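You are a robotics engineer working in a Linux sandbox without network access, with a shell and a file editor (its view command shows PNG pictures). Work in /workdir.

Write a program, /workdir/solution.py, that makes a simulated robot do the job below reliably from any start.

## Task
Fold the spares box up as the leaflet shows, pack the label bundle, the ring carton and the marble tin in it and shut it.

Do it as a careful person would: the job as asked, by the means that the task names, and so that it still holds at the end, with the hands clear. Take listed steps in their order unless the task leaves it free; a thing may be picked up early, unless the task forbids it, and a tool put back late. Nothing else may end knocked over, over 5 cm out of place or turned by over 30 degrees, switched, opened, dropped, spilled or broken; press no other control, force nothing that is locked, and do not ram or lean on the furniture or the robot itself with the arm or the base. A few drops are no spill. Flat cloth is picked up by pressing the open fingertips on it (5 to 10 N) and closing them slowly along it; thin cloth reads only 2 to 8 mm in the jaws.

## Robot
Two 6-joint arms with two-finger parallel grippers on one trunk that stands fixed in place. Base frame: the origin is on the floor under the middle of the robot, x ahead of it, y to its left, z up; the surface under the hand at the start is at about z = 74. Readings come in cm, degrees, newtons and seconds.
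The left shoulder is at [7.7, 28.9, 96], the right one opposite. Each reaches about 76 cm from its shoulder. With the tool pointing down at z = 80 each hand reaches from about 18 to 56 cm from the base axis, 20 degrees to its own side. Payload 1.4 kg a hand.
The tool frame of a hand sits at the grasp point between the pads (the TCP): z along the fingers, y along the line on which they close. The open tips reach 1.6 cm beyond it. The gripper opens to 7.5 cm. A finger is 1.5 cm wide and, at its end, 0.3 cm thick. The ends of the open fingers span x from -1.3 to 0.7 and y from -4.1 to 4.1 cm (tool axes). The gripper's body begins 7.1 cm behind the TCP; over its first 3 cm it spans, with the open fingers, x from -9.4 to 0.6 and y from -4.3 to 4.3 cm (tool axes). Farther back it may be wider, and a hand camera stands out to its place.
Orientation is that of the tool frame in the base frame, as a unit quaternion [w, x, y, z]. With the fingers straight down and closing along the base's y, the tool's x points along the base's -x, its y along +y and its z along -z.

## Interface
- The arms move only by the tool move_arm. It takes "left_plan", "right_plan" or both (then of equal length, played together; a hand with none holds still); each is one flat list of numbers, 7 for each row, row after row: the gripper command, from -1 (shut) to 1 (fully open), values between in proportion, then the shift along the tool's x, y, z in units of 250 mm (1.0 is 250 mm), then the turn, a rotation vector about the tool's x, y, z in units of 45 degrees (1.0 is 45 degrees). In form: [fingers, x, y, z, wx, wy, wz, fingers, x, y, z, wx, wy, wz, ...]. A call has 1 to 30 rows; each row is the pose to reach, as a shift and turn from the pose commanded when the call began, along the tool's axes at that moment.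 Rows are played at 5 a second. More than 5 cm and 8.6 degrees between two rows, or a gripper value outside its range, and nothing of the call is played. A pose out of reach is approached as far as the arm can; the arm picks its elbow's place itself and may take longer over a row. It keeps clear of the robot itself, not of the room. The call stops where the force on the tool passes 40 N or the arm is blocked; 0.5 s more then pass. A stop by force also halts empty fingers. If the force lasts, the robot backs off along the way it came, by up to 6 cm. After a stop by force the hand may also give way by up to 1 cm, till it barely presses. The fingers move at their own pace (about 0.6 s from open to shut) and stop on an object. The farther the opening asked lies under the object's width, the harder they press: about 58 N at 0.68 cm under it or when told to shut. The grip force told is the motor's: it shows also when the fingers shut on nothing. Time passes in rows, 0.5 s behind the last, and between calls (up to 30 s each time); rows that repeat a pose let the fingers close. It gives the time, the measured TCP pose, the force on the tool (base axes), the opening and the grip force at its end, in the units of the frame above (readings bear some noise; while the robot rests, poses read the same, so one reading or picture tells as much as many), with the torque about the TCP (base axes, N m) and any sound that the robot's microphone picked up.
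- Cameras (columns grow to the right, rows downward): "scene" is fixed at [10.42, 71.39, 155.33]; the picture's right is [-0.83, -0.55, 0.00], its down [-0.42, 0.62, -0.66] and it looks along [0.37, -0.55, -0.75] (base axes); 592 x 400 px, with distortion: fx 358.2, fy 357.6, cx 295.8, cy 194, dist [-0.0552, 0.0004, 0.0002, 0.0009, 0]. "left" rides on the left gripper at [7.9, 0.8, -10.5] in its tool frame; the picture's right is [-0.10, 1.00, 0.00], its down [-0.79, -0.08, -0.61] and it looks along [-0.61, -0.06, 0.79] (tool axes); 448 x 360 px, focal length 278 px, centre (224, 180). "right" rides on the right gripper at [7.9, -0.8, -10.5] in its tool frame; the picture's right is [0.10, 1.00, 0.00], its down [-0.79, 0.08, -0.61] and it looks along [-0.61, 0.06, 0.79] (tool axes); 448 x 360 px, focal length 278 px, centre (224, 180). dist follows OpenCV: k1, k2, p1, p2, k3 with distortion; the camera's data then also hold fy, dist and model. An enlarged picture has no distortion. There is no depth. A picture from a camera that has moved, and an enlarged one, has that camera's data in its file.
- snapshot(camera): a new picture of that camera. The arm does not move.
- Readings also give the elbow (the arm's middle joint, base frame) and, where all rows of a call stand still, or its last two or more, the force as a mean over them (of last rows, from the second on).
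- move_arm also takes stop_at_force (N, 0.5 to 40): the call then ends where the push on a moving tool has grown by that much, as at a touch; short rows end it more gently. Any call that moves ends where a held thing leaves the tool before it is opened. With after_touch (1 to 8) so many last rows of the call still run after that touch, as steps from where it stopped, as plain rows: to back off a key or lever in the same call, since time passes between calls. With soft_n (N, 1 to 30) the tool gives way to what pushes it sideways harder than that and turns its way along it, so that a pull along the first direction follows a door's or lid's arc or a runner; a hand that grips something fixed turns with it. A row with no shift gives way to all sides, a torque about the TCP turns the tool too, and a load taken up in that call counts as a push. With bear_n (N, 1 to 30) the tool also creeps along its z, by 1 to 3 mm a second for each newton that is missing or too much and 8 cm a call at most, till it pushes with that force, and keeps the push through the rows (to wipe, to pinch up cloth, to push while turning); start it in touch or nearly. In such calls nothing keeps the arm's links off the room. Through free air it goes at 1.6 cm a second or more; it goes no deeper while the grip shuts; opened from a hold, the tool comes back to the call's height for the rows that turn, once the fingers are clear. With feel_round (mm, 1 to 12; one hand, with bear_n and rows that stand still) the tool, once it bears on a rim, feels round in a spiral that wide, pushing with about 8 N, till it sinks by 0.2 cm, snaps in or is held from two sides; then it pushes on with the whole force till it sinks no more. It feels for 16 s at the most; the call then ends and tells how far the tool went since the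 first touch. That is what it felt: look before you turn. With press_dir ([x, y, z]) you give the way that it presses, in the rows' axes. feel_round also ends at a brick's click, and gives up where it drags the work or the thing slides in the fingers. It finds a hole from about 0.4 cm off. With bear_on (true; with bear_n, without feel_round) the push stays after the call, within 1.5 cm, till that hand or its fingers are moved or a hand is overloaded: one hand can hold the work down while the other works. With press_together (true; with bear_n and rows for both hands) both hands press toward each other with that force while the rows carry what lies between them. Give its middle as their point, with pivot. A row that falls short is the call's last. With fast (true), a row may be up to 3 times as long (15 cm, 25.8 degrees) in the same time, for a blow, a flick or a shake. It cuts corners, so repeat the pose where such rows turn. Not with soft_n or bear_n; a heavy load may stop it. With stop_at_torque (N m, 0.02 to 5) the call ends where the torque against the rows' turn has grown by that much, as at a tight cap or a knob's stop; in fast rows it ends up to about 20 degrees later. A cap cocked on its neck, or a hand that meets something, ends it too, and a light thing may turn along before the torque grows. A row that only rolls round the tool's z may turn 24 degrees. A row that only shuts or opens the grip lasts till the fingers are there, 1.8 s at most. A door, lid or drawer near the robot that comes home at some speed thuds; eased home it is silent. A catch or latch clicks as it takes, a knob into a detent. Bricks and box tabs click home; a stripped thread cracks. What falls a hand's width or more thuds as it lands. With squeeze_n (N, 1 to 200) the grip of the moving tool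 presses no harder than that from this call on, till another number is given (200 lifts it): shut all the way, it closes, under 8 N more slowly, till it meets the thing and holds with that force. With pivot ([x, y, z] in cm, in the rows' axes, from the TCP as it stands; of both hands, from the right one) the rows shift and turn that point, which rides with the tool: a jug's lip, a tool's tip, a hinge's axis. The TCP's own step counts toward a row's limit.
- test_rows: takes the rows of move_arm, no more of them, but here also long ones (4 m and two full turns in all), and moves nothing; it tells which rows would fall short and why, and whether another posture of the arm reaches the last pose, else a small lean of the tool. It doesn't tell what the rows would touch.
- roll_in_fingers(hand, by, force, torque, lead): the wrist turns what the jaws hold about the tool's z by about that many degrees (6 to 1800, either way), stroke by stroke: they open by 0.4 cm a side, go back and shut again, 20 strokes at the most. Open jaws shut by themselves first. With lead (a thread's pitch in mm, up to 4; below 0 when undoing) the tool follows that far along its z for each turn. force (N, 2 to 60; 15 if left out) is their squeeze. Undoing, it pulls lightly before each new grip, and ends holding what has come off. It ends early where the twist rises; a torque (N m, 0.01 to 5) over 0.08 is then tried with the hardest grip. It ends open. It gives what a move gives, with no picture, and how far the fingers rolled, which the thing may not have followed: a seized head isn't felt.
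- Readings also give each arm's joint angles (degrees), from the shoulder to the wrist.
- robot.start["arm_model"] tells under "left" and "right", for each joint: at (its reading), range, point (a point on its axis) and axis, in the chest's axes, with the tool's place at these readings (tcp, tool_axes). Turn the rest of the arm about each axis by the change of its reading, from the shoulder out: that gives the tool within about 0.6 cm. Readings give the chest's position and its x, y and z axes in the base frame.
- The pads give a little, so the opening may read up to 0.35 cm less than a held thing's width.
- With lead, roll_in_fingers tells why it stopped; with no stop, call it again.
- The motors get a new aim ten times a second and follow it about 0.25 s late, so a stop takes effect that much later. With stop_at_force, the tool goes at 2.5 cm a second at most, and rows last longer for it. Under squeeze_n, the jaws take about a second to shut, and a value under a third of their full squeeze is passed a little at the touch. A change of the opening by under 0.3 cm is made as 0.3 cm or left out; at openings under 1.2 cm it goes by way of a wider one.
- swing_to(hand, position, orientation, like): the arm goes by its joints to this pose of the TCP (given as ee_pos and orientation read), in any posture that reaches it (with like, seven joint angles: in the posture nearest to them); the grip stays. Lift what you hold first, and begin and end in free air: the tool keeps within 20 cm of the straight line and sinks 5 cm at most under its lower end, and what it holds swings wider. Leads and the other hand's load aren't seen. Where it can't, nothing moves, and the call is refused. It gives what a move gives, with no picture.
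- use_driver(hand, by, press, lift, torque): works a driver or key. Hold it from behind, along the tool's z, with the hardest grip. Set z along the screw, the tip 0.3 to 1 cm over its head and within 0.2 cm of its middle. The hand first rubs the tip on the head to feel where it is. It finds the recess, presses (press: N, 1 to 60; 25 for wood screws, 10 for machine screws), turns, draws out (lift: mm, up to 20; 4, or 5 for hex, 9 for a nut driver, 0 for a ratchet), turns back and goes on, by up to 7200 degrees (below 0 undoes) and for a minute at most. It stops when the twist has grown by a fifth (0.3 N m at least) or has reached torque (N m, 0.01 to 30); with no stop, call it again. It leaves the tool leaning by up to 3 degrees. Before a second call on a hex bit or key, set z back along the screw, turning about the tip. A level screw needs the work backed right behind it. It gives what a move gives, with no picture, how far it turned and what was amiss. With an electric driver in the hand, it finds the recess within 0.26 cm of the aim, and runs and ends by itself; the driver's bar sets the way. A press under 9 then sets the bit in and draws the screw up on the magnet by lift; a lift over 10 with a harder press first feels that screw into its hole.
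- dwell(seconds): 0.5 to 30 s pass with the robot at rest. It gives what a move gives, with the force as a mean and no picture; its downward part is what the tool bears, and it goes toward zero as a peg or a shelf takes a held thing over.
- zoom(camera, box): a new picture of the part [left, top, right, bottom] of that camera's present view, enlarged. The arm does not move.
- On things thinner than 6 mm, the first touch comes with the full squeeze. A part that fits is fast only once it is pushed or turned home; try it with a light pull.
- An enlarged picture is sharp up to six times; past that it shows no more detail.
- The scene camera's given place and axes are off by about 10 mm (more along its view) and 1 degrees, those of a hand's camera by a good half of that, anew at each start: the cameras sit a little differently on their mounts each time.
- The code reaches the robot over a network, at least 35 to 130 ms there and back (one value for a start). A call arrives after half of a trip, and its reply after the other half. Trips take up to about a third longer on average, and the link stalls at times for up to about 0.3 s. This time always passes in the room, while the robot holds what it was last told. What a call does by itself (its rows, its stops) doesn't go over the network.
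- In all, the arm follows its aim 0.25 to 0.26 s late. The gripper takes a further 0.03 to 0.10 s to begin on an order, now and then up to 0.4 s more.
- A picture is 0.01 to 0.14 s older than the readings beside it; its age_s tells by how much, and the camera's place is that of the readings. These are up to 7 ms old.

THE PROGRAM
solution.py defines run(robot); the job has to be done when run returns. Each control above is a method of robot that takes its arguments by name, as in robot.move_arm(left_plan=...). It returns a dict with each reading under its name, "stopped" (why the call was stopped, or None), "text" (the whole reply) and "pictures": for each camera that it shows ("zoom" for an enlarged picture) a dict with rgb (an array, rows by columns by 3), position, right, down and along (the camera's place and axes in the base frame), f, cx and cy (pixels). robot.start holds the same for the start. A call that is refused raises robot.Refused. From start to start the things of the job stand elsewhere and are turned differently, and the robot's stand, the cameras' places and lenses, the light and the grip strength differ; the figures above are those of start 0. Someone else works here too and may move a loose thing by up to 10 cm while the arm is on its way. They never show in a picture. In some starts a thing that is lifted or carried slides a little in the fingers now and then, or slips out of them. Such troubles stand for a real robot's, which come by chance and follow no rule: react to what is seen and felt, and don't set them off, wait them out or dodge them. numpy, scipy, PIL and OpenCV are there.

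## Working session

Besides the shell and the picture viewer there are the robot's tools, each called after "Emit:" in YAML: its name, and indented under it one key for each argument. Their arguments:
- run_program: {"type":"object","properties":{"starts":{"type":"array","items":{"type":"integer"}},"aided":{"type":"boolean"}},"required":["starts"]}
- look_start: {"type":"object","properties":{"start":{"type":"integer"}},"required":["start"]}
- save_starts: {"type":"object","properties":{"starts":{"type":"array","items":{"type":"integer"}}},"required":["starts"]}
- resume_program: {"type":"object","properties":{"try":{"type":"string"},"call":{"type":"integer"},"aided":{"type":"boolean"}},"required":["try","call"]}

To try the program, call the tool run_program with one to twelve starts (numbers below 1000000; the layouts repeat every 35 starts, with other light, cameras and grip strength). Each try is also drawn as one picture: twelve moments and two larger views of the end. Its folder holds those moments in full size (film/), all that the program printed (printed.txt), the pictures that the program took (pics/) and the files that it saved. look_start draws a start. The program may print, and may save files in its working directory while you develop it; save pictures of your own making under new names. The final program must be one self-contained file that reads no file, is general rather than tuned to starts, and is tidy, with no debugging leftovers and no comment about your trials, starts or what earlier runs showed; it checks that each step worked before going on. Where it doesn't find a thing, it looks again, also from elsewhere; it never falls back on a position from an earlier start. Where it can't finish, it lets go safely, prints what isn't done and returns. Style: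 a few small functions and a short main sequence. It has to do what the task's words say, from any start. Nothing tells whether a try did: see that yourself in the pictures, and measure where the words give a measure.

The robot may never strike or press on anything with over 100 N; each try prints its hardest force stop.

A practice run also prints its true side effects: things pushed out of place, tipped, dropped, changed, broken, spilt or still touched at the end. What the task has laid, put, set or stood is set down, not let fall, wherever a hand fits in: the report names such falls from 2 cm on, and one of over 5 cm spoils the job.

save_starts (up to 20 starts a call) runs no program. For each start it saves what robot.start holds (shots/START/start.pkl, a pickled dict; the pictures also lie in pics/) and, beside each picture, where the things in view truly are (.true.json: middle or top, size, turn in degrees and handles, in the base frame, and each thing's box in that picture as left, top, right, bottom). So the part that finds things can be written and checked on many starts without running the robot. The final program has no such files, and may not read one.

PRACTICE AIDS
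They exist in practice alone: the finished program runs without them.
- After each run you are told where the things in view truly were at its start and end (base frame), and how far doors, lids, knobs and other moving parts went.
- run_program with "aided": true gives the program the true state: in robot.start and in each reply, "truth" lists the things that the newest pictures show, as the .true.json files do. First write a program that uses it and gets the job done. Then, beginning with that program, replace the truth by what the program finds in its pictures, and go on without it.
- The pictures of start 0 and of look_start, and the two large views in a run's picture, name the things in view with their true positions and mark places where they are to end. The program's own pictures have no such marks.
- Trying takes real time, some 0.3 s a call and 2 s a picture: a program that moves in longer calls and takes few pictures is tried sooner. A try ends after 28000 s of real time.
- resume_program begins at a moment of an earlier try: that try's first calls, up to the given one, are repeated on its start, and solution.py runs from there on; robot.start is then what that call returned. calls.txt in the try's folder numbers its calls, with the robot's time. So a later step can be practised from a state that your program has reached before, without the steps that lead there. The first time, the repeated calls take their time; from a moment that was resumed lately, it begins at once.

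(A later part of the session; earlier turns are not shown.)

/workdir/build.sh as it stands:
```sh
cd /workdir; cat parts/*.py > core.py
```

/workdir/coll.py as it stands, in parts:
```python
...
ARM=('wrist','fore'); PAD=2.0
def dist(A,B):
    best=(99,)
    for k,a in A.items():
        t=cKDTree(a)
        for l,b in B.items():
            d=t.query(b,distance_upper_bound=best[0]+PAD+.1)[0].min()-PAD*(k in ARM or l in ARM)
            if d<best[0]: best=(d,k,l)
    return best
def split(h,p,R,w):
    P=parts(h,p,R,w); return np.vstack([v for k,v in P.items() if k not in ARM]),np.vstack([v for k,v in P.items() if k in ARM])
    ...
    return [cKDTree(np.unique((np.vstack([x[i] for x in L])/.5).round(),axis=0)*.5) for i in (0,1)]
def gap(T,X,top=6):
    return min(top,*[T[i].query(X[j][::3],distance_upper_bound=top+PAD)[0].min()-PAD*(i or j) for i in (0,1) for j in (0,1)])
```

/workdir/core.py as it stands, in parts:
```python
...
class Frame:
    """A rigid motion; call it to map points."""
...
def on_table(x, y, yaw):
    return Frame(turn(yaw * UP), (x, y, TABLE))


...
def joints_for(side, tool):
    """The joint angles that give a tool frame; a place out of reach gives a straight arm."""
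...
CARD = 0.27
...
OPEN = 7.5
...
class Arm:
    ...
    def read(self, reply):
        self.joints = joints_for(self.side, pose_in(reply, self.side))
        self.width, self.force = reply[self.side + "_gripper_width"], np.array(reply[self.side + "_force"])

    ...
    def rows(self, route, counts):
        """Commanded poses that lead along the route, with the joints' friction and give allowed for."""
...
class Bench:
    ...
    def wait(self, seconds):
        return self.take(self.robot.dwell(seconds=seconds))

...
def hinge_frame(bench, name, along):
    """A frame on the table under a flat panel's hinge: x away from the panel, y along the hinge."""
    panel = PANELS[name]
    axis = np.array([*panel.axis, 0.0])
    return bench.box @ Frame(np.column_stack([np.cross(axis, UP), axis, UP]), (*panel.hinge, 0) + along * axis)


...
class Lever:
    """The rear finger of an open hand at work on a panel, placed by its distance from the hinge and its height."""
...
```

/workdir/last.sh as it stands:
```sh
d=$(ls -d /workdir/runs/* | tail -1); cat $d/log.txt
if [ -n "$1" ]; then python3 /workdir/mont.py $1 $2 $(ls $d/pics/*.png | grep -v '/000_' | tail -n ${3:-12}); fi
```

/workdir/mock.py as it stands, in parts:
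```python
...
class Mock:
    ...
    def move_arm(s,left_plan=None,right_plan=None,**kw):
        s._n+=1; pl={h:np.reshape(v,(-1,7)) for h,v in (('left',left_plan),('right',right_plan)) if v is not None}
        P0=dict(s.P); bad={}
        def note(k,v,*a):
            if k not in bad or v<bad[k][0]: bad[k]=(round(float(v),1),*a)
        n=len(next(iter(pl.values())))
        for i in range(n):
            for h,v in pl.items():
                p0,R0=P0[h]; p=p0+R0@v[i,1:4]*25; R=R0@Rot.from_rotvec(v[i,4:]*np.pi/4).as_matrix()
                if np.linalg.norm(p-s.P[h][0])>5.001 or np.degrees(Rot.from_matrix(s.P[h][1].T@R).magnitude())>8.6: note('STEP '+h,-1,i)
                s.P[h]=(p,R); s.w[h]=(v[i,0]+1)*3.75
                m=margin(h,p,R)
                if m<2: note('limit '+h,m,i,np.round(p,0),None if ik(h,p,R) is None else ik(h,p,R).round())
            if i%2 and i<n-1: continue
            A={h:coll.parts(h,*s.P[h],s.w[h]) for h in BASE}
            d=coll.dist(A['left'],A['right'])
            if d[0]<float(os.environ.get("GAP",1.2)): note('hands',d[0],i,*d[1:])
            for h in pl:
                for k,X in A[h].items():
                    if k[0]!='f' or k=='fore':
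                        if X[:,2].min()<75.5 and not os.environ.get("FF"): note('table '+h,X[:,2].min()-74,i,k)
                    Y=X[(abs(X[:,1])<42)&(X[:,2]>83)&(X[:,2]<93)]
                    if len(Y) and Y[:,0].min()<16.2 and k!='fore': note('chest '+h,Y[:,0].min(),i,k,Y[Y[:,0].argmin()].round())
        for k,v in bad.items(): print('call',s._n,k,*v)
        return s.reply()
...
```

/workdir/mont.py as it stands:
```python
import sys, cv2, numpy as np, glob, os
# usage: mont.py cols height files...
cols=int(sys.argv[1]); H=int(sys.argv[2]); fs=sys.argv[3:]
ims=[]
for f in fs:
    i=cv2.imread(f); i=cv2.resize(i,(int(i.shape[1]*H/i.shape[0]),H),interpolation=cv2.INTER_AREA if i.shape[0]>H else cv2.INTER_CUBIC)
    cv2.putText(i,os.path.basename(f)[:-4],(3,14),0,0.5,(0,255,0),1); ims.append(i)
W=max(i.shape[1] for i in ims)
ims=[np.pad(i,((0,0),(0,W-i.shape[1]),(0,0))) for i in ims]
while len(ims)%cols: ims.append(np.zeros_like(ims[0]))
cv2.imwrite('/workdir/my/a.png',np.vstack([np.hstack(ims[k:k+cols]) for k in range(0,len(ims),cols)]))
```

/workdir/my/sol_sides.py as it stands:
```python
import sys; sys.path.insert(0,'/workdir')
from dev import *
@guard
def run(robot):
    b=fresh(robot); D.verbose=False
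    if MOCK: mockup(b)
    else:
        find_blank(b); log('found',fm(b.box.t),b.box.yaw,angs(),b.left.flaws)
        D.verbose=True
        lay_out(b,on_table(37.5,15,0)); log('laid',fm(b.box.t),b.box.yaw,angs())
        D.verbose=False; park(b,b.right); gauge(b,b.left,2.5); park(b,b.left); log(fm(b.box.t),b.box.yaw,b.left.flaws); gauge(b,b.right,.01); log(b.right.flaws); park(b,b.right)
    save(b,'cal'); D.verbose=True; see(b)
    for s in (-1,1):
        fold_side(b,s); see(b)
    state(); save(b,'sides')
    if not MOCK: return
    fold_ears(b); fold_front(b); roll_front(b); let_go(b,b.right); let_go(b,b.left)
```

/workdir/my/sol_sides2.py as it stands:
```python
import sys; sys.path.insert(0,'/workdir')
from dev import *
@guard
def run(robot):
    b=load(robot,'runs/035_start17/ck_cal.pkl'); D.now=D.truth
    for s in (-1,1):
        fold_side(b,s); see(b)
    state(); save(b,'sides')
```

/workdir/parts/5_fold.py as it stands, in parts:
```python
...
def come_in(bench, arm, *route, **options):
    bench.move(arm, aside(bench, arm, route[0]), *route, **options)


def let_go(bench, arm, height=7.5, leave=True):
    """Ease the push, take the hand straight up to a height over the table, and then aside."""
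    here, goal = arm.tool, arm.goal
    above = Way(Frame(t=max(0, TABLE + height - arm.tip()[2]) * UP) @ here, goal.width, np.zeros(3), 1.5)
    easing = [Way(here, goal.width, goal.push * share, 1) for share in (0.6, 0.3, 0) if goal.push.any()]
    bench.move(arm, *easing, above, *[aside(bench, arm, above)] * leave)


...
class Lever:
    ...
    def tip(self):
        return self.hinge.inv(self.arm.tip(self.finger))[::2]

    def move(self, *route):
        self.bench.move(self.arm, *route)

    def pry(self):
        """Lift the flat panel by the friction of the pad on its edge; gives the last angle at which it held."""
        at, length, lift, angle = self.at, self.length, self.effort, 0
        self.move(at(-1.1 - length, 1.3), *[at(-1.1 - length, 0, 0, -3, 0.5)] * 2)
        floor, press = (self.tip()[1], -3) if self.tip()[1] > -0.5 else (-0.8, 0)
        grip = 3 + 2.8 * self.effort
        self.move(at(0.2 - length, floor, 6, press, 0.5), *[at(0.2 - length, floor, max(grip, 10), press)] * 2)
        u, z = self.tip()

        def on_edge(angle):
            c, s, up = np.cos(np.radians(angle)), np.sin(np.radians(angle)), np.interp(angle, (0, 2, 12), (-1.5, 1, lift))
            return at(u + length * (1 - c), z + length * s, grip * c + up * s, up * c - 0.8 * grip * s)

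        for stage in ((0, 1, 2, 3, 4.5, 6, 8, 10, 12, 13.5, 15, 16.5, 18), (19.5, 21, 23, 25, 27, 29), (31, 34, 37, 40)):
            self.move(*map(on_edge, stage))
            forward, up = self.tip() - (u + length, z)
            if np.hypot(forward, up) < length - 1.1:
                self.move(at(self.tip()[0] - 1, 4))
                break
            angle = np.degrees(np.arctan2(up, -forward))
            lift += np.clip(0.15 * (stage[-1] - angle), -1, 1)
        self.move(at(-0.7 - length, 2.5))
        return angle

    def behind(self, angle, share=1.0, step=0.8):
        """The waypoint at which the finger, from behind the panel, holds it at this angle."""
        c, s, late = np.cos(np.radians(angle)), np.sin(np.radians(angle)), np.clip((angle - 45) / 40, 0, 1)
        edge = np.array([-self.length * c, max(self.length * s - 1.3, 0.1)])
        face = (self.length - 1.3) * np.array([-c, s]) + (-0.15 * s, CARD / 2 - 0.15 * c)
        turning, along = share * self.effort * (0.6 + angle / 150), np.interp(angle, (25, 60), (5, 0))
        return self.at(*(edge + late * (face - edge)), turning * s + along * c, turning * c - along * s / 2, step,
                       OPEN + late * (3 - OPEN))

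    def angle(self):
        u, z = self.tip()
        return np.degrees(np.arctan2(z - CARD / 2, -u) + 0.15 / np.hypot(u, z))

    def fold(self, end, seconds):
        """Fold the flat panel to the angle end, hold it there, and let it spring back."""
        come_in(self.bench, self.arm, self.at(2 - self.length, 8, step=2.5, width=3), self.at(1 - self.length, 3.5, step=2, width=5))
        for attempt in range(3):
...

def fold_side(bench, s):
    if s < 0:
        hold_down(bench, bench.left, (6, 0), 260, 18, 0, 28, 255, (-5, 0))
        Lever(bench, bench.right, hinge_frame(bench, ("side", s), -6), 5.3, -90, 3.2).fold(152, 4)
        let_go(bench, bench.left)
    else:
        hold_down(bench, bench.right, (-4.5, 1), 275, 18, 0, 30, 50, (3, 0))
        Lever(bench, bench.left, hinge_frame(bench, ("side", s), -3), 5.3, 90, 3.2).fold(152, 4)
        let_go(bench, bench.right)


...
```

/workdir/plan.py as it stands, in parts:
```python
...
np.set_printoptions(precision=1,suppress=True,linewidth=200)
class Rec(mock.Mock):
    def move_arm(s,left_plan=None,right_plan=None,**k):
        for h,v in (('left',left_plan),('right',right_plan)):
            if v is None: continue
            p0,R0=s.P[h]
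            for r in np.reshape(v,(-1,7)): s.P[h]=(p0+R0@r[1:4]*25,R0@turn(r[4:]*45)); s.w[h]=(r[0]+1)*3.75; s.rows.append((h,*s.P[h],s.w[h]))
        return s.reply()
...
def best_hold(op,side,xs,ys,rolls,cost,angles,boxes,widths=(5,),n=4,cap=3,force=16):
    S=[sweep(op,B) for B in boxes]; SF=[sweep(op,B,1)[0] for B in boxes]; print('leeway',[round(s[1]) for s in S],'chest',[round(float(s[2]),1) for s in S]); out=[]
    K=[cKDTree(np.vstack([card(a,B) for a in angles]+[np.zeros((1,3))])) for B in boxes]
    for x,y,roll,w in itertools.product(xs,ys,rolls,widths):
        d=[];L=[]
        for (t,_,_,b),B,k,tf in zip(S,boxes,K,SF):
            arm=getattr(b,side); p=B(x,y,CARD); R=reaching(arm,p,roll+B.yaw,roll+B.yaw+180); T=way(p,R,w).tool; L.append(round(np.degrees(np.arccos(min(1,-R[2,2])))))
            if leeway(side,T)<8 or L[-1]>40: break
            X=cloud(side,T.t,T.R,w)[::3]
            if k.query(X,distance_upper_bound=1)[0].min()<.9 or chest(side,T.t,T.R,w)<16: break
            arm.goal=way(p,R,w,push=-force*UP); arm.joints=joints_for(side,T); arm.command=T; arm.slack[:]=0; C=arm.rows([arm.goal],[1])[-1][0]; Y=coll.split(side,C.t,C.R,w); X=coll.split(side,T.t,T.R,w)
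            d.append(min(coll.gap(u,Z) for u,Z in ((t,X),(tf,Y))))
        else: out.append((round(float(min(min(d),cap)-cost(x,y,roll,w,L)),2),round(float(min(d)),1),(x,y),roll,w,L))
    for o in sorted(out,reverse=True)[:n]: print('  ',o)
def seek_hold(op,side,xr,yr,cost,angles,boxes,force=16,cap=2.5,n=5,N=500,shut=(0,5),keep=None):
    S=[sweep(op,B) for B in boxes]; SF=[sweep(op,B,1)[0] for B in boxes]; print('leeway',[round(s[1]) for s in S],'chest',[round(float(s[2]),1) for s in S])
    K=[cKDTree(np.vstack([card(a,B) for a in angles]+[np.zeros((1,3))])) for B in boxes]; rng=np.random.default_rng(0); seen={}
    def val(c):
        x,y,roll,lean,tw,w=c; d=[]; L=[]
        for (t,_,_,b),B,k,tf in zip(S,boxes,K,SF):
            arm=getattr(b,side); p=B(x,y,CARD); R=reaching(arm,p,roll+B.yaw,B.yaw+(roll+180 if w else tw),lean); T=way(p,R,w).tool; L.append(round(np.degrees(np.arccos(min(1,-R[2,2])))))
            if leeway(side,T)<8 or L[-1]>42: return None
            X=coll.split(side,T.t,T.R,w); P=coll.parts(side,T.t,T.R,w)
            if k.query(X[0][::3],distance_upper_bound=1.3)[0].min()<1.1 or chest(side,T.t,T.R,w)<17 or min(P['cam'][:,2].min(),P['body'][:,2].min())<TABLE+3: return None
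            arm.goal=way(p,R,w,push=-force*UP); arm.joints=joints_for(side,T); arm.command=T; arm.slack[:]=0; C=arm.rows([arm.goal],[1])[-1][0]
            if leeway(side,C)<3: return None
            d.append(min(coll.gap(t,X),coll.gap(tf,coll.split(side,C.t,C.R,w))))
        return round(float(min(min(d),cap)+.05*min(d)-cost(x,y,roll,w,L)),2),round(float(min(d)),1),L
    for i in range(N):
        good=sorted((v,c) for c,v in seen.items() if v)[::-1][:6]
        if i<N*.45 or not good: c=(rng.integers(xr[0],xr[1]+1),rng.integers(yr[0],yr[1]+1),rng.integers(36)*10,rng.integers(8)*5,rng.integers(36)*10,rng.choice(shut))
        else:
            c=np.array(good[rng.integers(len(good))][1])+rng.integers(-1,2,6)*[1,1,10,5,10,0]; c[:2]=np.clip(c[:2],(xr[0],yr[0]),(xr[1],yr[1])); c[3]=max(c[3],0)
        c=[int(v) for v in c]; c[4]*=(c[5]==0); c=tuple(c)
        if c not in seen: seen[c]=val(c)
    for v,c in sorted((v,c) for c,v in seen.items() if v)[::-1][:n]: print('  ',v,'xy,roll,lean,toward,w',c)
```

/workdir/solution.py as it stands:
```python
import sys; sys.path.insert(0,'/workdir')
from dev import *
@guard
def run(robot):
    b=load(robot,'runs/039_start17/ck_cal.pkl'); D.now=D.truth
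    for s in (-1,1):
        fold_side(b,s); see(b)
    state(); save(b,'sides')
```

```bash
cd /workdir && python3 - <<'E'
s=open('parts/5_fold.py').read()
a=s.index("    def pry"); b=s.index("def fold_side")
s=s[:a]+'''    def pry(self):
        """Lift the flat panel by the friction of the pad on its edge; gives the last angle at which it held."""
        at, length, lift, angle = self.at, self.length, self.effort, 0
        self.move(at(-1.1 - length, 1.3), *[at(-1.1 - length, 0, 0, -3, 0.5)] * 2)
        floor, press = (self.tip()[1], -3) if self.tip()[1] > -0.5 else (-0.8, 0)
        grip = 2.5 + 2.5 * self.effort
        self.move(at(0.2 - length, floor, 6, press, 0.5), *[at(0.2 - length, floor, max(grip, 10), press)] * 2)
        u, z = self.tip()
        shift = u + length

        def on_edge(angle):
            c, s, up = np.cos(np.radians(angle)), np.sin(np.radians(angle)), np.interp(angle, (0, 2, 12), (-1.5, 1, lift))
            return at(shift - length * c, z + length * s, grip * c + up * s, up * c - 0.7 * grip * s)

        for stage in ((0, 1, 2, 3, 4.5, 6, 8, 10, 12, 13.5, 15, 16.5, 18), (19.5, 21, 23, 25, 27, 29), (31, 34, 37, 40, 42)):
            self.move(*map(on_edge, stage))
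            u, rise = self.tip() - (0, z)
            if np.hypot(u - shift, rise) < length - 1.1:
                self.move(at(u - 1, 4.5))
                break
            angle = np.degrees(np.arcsin(np.clip(rise / length, 0, 0.9)))
            shift, lift = u + length * np.cos(np.radians(angle)), lift + np.clip(0.15 * (stage[-1] - angle), -1, 1)
        self.hinge = self.hinge @ Frame(t=(np.clip(shift - 0.3, -1.5, 1.5), 0, 0))
        self.move(at(-1.2 - length, 2.5))
        return angle

    def behind(self, angle, force, step=0.8):
        """The waypoint at which the finger, from behind the panel, holds it at this angle."""
        c, s, late = np.cos(np.radians(angle)), np.sin(np.radians(angle)), np.clip((angle - 45) / 40, 0, 1)
        edge = np.array([-self.length * c, max(self.length * s - 1.3, 0.1)])
        face = (self.length - 1.1) * np.array([-c, s]) + (-0.15 * s, CARD / 2 - 0.15 * c)
        along = np.interp(angle, (25, 60), (5, 0))
        return self.at(*(edge + late * (face - edge)), force * s + along * c, force * c - along * s / 2, step,
                       OPEN + late * (3 - OPEN))

    def angle(self):
        u, z = self.tip()
        return np.degrees(np.arctan2(z - CARD / 2, -u))

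    def fold(self, end, seconds):
        """Fold the flat panel to the angle end, hold it there, and let it spring back."""
        come_in(self.bench, self.arm, self.at(2 - self.length, 8, step=2.5, width=3), self.at(1 - self.length, 3.5, step=2, width=5))
        for attempt in range(3):
            if self.pry() > 24:
                break
        force, done = 1.6 * self.effort, 88
        self.move(self.at(-0.9 - self.length, 0.1), *[self.behind(angle, force * min(1, angle / 60))
                                                     for angle in (12, 15, 19, 24, 30, 37, 45, 52, 60, 67, 74, 81, 88, 88)])
        for goal in (*np.linspace(done, end, 4)[1:], end):
            force += np.clip(0.2 * (done - self.angle()), -2, 2.5)
            self.move(*[self.behind(angle, force) for angle in (*np.linspace(done, goal, 4)[1:], goal)])
            done = goal
        self.bench.wait(seconds)
        self.move(*[self.behind(angle, 0.5 * force * (angle - 85) / (end - 85), 1.2) for angle in np.linspace(end, 85, 6)])
        let_go(self.bench, self.arm)


'''+s[b:]
s=s.replace('("side", s), -6), 5.3, -90, 3.2).fold(152, 4)','("side", s), -4.5), 5.3, -90, 3.2).fold(155, 3)').replace(".fold(152, 4)",".fold(155, 3)")
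open('parts/5_fold.py','w').write(s)
E
sh build.sh; cp my/sol_sides.py solution.py;  for y in 11 18; do GAP=2 FF=1 YC=$y python3 mock.py 17 | awk '$2<23'; done; sed 's/035_start17/039_start17/' my/sol_sides2.py > solution.py
```

```text
call 6 hands 1.7 4 cam fm
call 7 hands 0.3 12 cam fm
call 8 hands 0.2 0 cam fm
call 9 hands 0.4 0 cam fm
call 12 hands 1.8 3 fore wrist
call 13 hands 1.3 2 cam fm
call 14 hands 0.8 2 cam fm
call 15 hands 0.8 3 cam fm
call 17 hands 1.2 0 cam fm
start 17 calls 85
call 6 hands 1.6 4 cam fm
call 7 hands 0.2 12 cam fm
call 8 hands 0.2 0 cam fm
call 9 hands 0.3 0 cam fm
call 11 hands 1.5 16 fore wrist
call 12 hands 1.0 2 fore wrist
call 13 hands 0.9 0 fore wrist
call 14 hands 1.2 0 fore wrist
call 14 limit right 1.9 2 [33. 13. 76.] [ 62.  81.  24.  73.  97. -28.]
call 15 limit right 2.0 3 [33. 13. 76.] [ 62.  81.  24.  73.  97. -28.]
call 15 hands 1.2 0 cam body
call 17 limit right 1.6 0 [33. 13. 77.] [ 63.  80.  23.  74.  97. -28.]
call 17 hands 0.3 2 fore wrist
call 18 hands 1.1 0 fore wrist
start 17 calls 85
```

```bash
cd /workdir && python3 - <<'E'
s=open('coll.py').read()
s=s.replace("def dist(A,B):","def dist(A,B,arm=False):").replace("            d=t.query(b,","            if arm and not (k in ARM or l in ARM): continue\n            d=t.query(b,")
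s=s.replace("def gap(T,X,top=6):","def gap(T,X,top=6,arm=False):").replace("for i in (0,1) for j in (0,1)])","for i in (0,1) for j in (0,1) if i or j or not arm])")
open('coll.py','w').write(s)
s=open('mock.py').read().replace("coll.dist(A['left'],A['right'])","coll.dist(A['left'],A['right'],bool(os.environ.get('FF')))"); open('mock.py','w').write(s)
s=open('plan.py').read().replace("coll.split(side,C.t,C.R,w))))","coll.split(side,C.t,C.R,w),arm=True)))").replace("push=-force*UP); arm.joints=joints_for(side,T); arm.command=T; arm.slack[:]=0; C=arm.rows([arm.goal],[1])[-1][0]\n            if","push=(*brace,-force)); arm.joints=joints_for(side,T); arm.command=T; arm.slack[:]=0; C=arm.rows([arm.goal],[1])[-1][0]\n            if").replace("keep=None):","brace=(0,0)):")
s=s.replace("class Rec(mock.Mock):","import dev\nclass Rec(mock.Mock):")
open('plan.py','w').write(s)
E
cat > t7.py <<'E'
from plan import *
boxes=[on_table(37.5,y,0) for y in (11,17)]
def op(side,s,yp,roll):
    return lambda b: Lever(b,getattr(b,side),hinge_frame(b,('side',s),-s*yp),5.3,roll,3.2).fold(155,3)
import sys,os
J=[(-1,'left','right',90,2),(-1,'left','right',90,5.5),(-1,'left','right',-90,3),(-1,'right','left',-90,-4.5),(-1,'right','left',90,-4.5),(1,'left','right',90,3)]
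s,side,hold,roll,yp=J[int(os.environ['K'])]
print(s,side,yp,roll,end=' ')
seek_hold(op(side,s,yp,roll),hold,(-7,7),(-5,5),lambda x,y,r,w,L:.15*abs(y-yp)+.01*max(L)+.05*(w==0),[{('side',-1):90*(s>0)}],boxes,N=1800,force=18,brace=(4*s,0),n=3)
E
for k in 0 1 2 3 4 5; do K=$k python3 t7.py > tmp/o$k.txt 2>&1 & done; wait; cat tmp/o[0-5].txt
```

```text
-1 left 2 90 leeway [37, 26] chest [17.1, 17.1]
   (0.77, 1.9, [20, 23]) xy,roll,lean,toward,w (6, -4, 110, 20, 110, 0)
   (0.68, 1.9, [15, 24]) xy,roll,lean,toward,w (7, -5, 110, 15, 110, 0)
   (0.64, 1.7, [15, 24]) xy,roll,lean,toward,w (6, -4, 110, 15, 110, 0)
-1 left 5.5 90 leeway [30, 20] chest [17.1, 17.0]
   (1.39, 3.4, [40, 40]) xy,roll,lean,toward,w (6, 0, 190, 40, 90, 0)
   (1.37, 2.9, [40, 40]) xy,roll,lean,toward,w (6, 0, 200, 40, 90, 0)
   (1.36, 2.8, [40, 40]) xy,roll,lean,toward,w (5, 0, 190, 40, 90, 0)
-1 left 3 -90 [ -28.   -7.  147.   34.    4. -117.] [-11.4   5.4   9.6][ -28.   -7.  147.   34.    4. -117.] [-11.4   5.4   9.6]leeway [1, 8] chest [16.6, 16.9]
   (1.46, 3.2, [40, 40]) xy,roll,lean,toward,w (5, -2, 250, 40, 100, 0)
   (1.42, 2.5, [35, 38]) xy,roll,lean,toward,w (7, -2, 280, 35, 100, 0)
   (1.37, 4.4, [40, 40]) xy,roll,lean,toward,w (6, -3, 250, 40, 100, 0)
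-1 right -4.5 -90 leeway [32, 15] chest [17.2, 17.2]
   (1.21, 2.6, [25, 25]) xy,roll,lean,toward,w (7, 3, 260, 25, 260, 0)
   (1.2, 2.6, [25, 25]) xy,roll,lean,toward,w (6, 3, 260, 25, 260, 0)
   (1.2, 2.5, [25, 25]) xy,roll,lean,toward,w (7, 3, 280, 25, 250, 0)
-1 right -4.5 90 [ 57.  21. 113.  42.  -7. 117.] [-12.7  -9.2   9.9][ 59.  28. 102.  46.  -8. 117.] [-12.1 -11.4  10. ][ 52.  42.  99.  35.  -8. 117.] [-6.2 -5.9  2.1][ 59.  28. 102.  46.  -8. 117.] [-12.1 -11.4  10. ]leeway [1, 1] chest [13.2, 12.6]
   (2.31, 3.6, [25, 25]) xy,roll,lean,toward,w (7, -4, 160, 25, 260, 0)
   (2.31, 2.7, [20, 20]) xy,roll,lean,toward,w (7, -4, 160, 20, 260, 0)
   (2.31, 2.7, [20, 20]) xy,roll,lean,toward,w (7, -4, 160, 20, 250, 0)
1 left 3 90 leeway [11, 14] chest [39.5, 39.5]
   (1.53, 2.5, [35, 35]) xy,roll,lean,toward,w (-3, -2, 200, 35, 0, 5)
   (1.39, 2.8, [35, 35]) xy,roll,lean,toward,w (-3, -3, 200, 35, 0, 5)
   (1.31, 3.2, [30, 30]) xy,roll,lean,toward,w (-4, -4, 200, 30, 0, 5)
```

```bash
cd /workdir && cp my/sol_sides.py solution.py;  for y in 11 16; do GAP=2 YC=$y python3 mock.py 17 | awk '$2<40'; done; sed 's/035_start17/039_start17/' my/sol_sides2.py > solution.py
```

```text
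start 17 calls 85
start 17 calls 85
```

Emit:
resume_program:
  try: "runs/039_start17"
  call: 46
  aided: true

```text
start 17: the program ran to its end; ended at 112 s after 16 calls; force stops 0; side effects: sp box is still touched; sp box left side is still touched; picture: runs/047_start17/film.png
truly, at the start (base frame, cm): spares box middle [37.7, 15.2, 74.1], turned -9.0 degrees; label bundle middle [38.2, -11.5, 74.9], turned -142.0 degrees; spares box inside top [37.8, 15.3, 74.3], turned -9.0 degrees; ring carton middle [27.7, -28.0, 75.0], turned -120.0 degrees; marble tin middle [27.5, -10.7, 75.0], turned -42.0 degrees; spares box back wall middle [39.4, 25.6, 74.1], turned to 0.0 degrees (shut 90.0, open 0.0); spares box left side middle [25.1, 17.2, 74.1], turned to 0.0 degrees (shut 90.0, open 0.0); spares box front wall middle [36.1, 4.7, 74.1], turned to -0.0 degrees (shut 90.0, open 0.0); spares box left back ear middle [26.7, 27.5, 74.1], turned to 0.0 degrees (shut 90.0, open 0.0); spares box wall top middle [35.6, 1.8, 74.1], turned to -0.0 degrees (shut 90.0, open 0.0); spares box right side middle [50.4, 13.2, 74.1], turned to 0.0 degrees (shut 90.0, open 0.0); spares box left front ear middle [23.4, 6.8, 74.1], turned to -0.0 degrees (shut 90.0, open 0.0); spares box inner wall middle [35.1, -1.1, 74.1], turned to 0.0 degrees (shut 90.0, open 0.0); spares box right back ear middle [52.0, 23.6, 74.1], turned to 0.0 degrees (shut 90.0, open 0.0); spares box right front ear middle [48.7, 2.8, 74.1], turned to -0.0 degrees (shut 90.0, open 0.0); spares box lid middle [40.9, 35.6, 74.1], turned to 0.0 degrees (shut 90.0, open 0.0)
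truly, at the end (base frame, cm): spares box middle [38.0, 14.5, 74.1], turned 1.0 degrees; label bundle middle [38.2, -11.5, 74.9], turned -142.0 degrees; spares box inside top [38.0, 14.6, 74.3], turned 1.0 degrees; ring carton middle [27.7, -28.0, 75.0], turned -120.0 degrees; marble tin middle [27.5, -10.7, 75.0], turned -42.0 degrees; spares box left side middle [27.7, 14.4, 76.8], turned to 86.0 degrees (shut 90.0, open 0.0); spares box right side middle [50.8, 14.6, 74.2], turned to 0.0 degrees (shut 90.0, open 0.0); spares box left front ear middle [27.6, 3.9, 76.8], turned to -3.4 degrees (shut 90.0, open 0.0); spares box back wall middle [37.9, 25.1, 74.2], turned to 0.0 degrees (shut 90.0, open 0.0); spares box right back ear middle [50.7, 25.1, 74.2], turned to 0.1 degrees (shut 90.0, open 0.0); spares box front wall middle [38.1, 3.9, 74.2], turned to 0.0 degrees (shut 90.0, open 0.0); spares box right front ear middle [50.9, 4.1, 74.2], turned to 0.0 degrees (shut 90.0, open 0.0); spares box left back ear middle [27.4, 24.9, 76.8], turned to -3.3 degrees (shut 90.0, open 0.0); spares box wall top middle [38.2, 0.9, 74.2], turned to -0.0 degrees (shut 90.0, open 0.0); spares box inner wall middle [38.2, -2.0, 74.2], turned to 0.0 degrees (shut 90.0, open 0.0); spares box lid middle [37.8, 35.1, 74.2], turned to -0.0 degrees (shut 90.0, open 0.0)
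truly, parts that move: spares box back wall turns from 90 (shut) to 0 (open) degrees: 0 at the start, 0 to 0 on the way, 0 at the end; spares box left side turns from 90 (shut) to 0 (open) degrees: 0 at the start, 0 to 142.2 on the way, 86 at the end; spares box front wall turns from 90 (shut) to 0 (open) degrees: -0 at the start, -0 to -0 on the way, 0 at the end; spares box left back ear turns from 90 (shut) to 0 (open) degrees: 0 at the start, -16.3 to 0 on the way, -3.3 at the end; spares box wall top turns from 90 (shut) to 0 (open) degrees: -0 at the start, -0 to -0 on the way, -0 at the end; spares box right side turns from 90 (shut) to 0 (open) degrees: 0 at the start, 0 to 0 on the way, 0 at the end; spares box left front ear turns from 90 (shut) to 0 (open) degrees: -0 at the start, -16.4 to -0 on the way, -3.4 at the end; spares box inner wall turns from 90 (shut) to 0 (open) degrees: 0 at the start, 0 to 0 on the way, 0 at the end
```

```bash
cd /workdir && ./last.sh 2 400 2| cut -c1-200
```

```text
48 come_in l 5.0,0.0,-0.1 e-1.0,0.0,-0.4 F5,2,22 w0.0 [37.5,14.9 -2] 
49 come_in r -12.4,-4.6,3.6 e-0.4,-0.1,-0.2 F-1,0,1 w5.0 
50 pry r -13.0,-4.9,0.5 e-0.1,-0.4,-0.0 F1,1,9 w7.5 [37.5,14.8 -2] 
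51 pry r -11.2,-5.0,0.5 e0.3,-0.5,-0.0 F-10,-4,5 w7.5 
52 pry r -10.6,-5.5,1.7 e0.3,-1.0,-0.4 F-9,0,-4 w7.5 [37.7,14.7 -1] ls=11
53 pry r -10.0,-5.9,2.5 e0.1,-1.4,-0.6 F-10,-1,-3 w7.5 [38.0,14.5 1] ls=20
54 pry r -8.4,-5.8,4.7 e0.7,-1.3,0.7 F-9,-3,2 w7.5 ls=51
55 pry r -11.9,-4.4,2.7 e0.1,0.1,-0.3 F2,5,-1 w7.5 ls=22
56 fold r -7.7,-4.7,4.2 e0.3,-0.2,-0.4 F-6,-6,-1 w3.0 ls=90
57 fold r -6.3,-4.6,3.9 e0.0,-0.1,-0.4 F-6,-6,1 w3.0 ls=110
58 fold r -5.0,-4.6,3.1 e-0.1,-0.1,-0.5 F-6,-5,3 w3.0 ls=134
59 fold r -4.8,-4.5,2.8 e-0.9,-0.0,0.6 F-6,-5,8 w3.0 ls=138 lfe=-6 lbe=-6
60 fold r -4.6,-4.6,2.6 e-0.7,-0.1,0.4 F-7,-2,9 w3.0 ls=141 lfe=-13 lbe=-13
wait ls=142 lfe=-16 lbe=-16
62 fold r -8.3,-4.4,4.2 e-0.1,0.1,-0.3 F2,6,-2 w3.0 ls=86 lfe=-3 lbe=-3
STUCK a pose was out of reach ['oached as far as the arm can: row 2 (row 2: the arm would meet the other arm; short by 1.8 cm and 1.0 degrees)']
model gap (np.float64(-0.17215682323113857), 'fore', 'wrist') l 37.3,18.2,68.8 j-6.3,59.7,95.0,45.2,-13.9,-81.3 r 28.7,11.1,85.1 j65.9,56.4,51.0,68.3,-9.0,-18.5
run:7 fold_side:756 fold:750 let_go:669 move:483 mb:34 move_both:497 Stuck('a pose was out of reach')ls: cannot access '/workdir/runs/047_start17/pics/*.png': No such file or directory
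Traceback (most recent call last):
  File "/workdir/mont.py", line 8, in <module>
    W=max(i.shape[1] for i in ims)
ValueError: max() iterable argument is empty
```

```bash
cd /workdir; ls; ls runs | tail -5; wc -l parts/*.py dev.py; cat solution.py
```

```text
__pycache__
build.sh
coll.py
core.py
dev.py
devlib.py
fitk.py
kin.py
last.sh
lay.py
mock.py
mont.py
my
parts
pics
plan.py
rect.py
rect2.py
runs
shots
solution.py
start0
t1.py
t10.py
t11.py
t12.py
t13.py
t14.py
t15.py
t16.py
t17.py
t2.py
t3.py
t4.py
t5.py
t6.py
t7.py
t8.py
t9.py
tmp
vis.py
043_start17
044_start17
045_start17
046_start17
047_start17
  133 parts/1_geo.py
  236 parts/2_vis.py
  136 parts/3_ctl.py
  138 parts/4_cal.py
  184 parts/5_fold.py
   78 dev.py
  905 total
import sys; sys.path.insert(0,'/workdir')
from dev import *
@guard
def run(robot):
    b=load(robot,'runs/039_start17/ck_cal.pkl'); D.now=D.truth
    for s in (-1,1):
        fold_side(b,s); see(b)
    state(); save(b,'sides')
```

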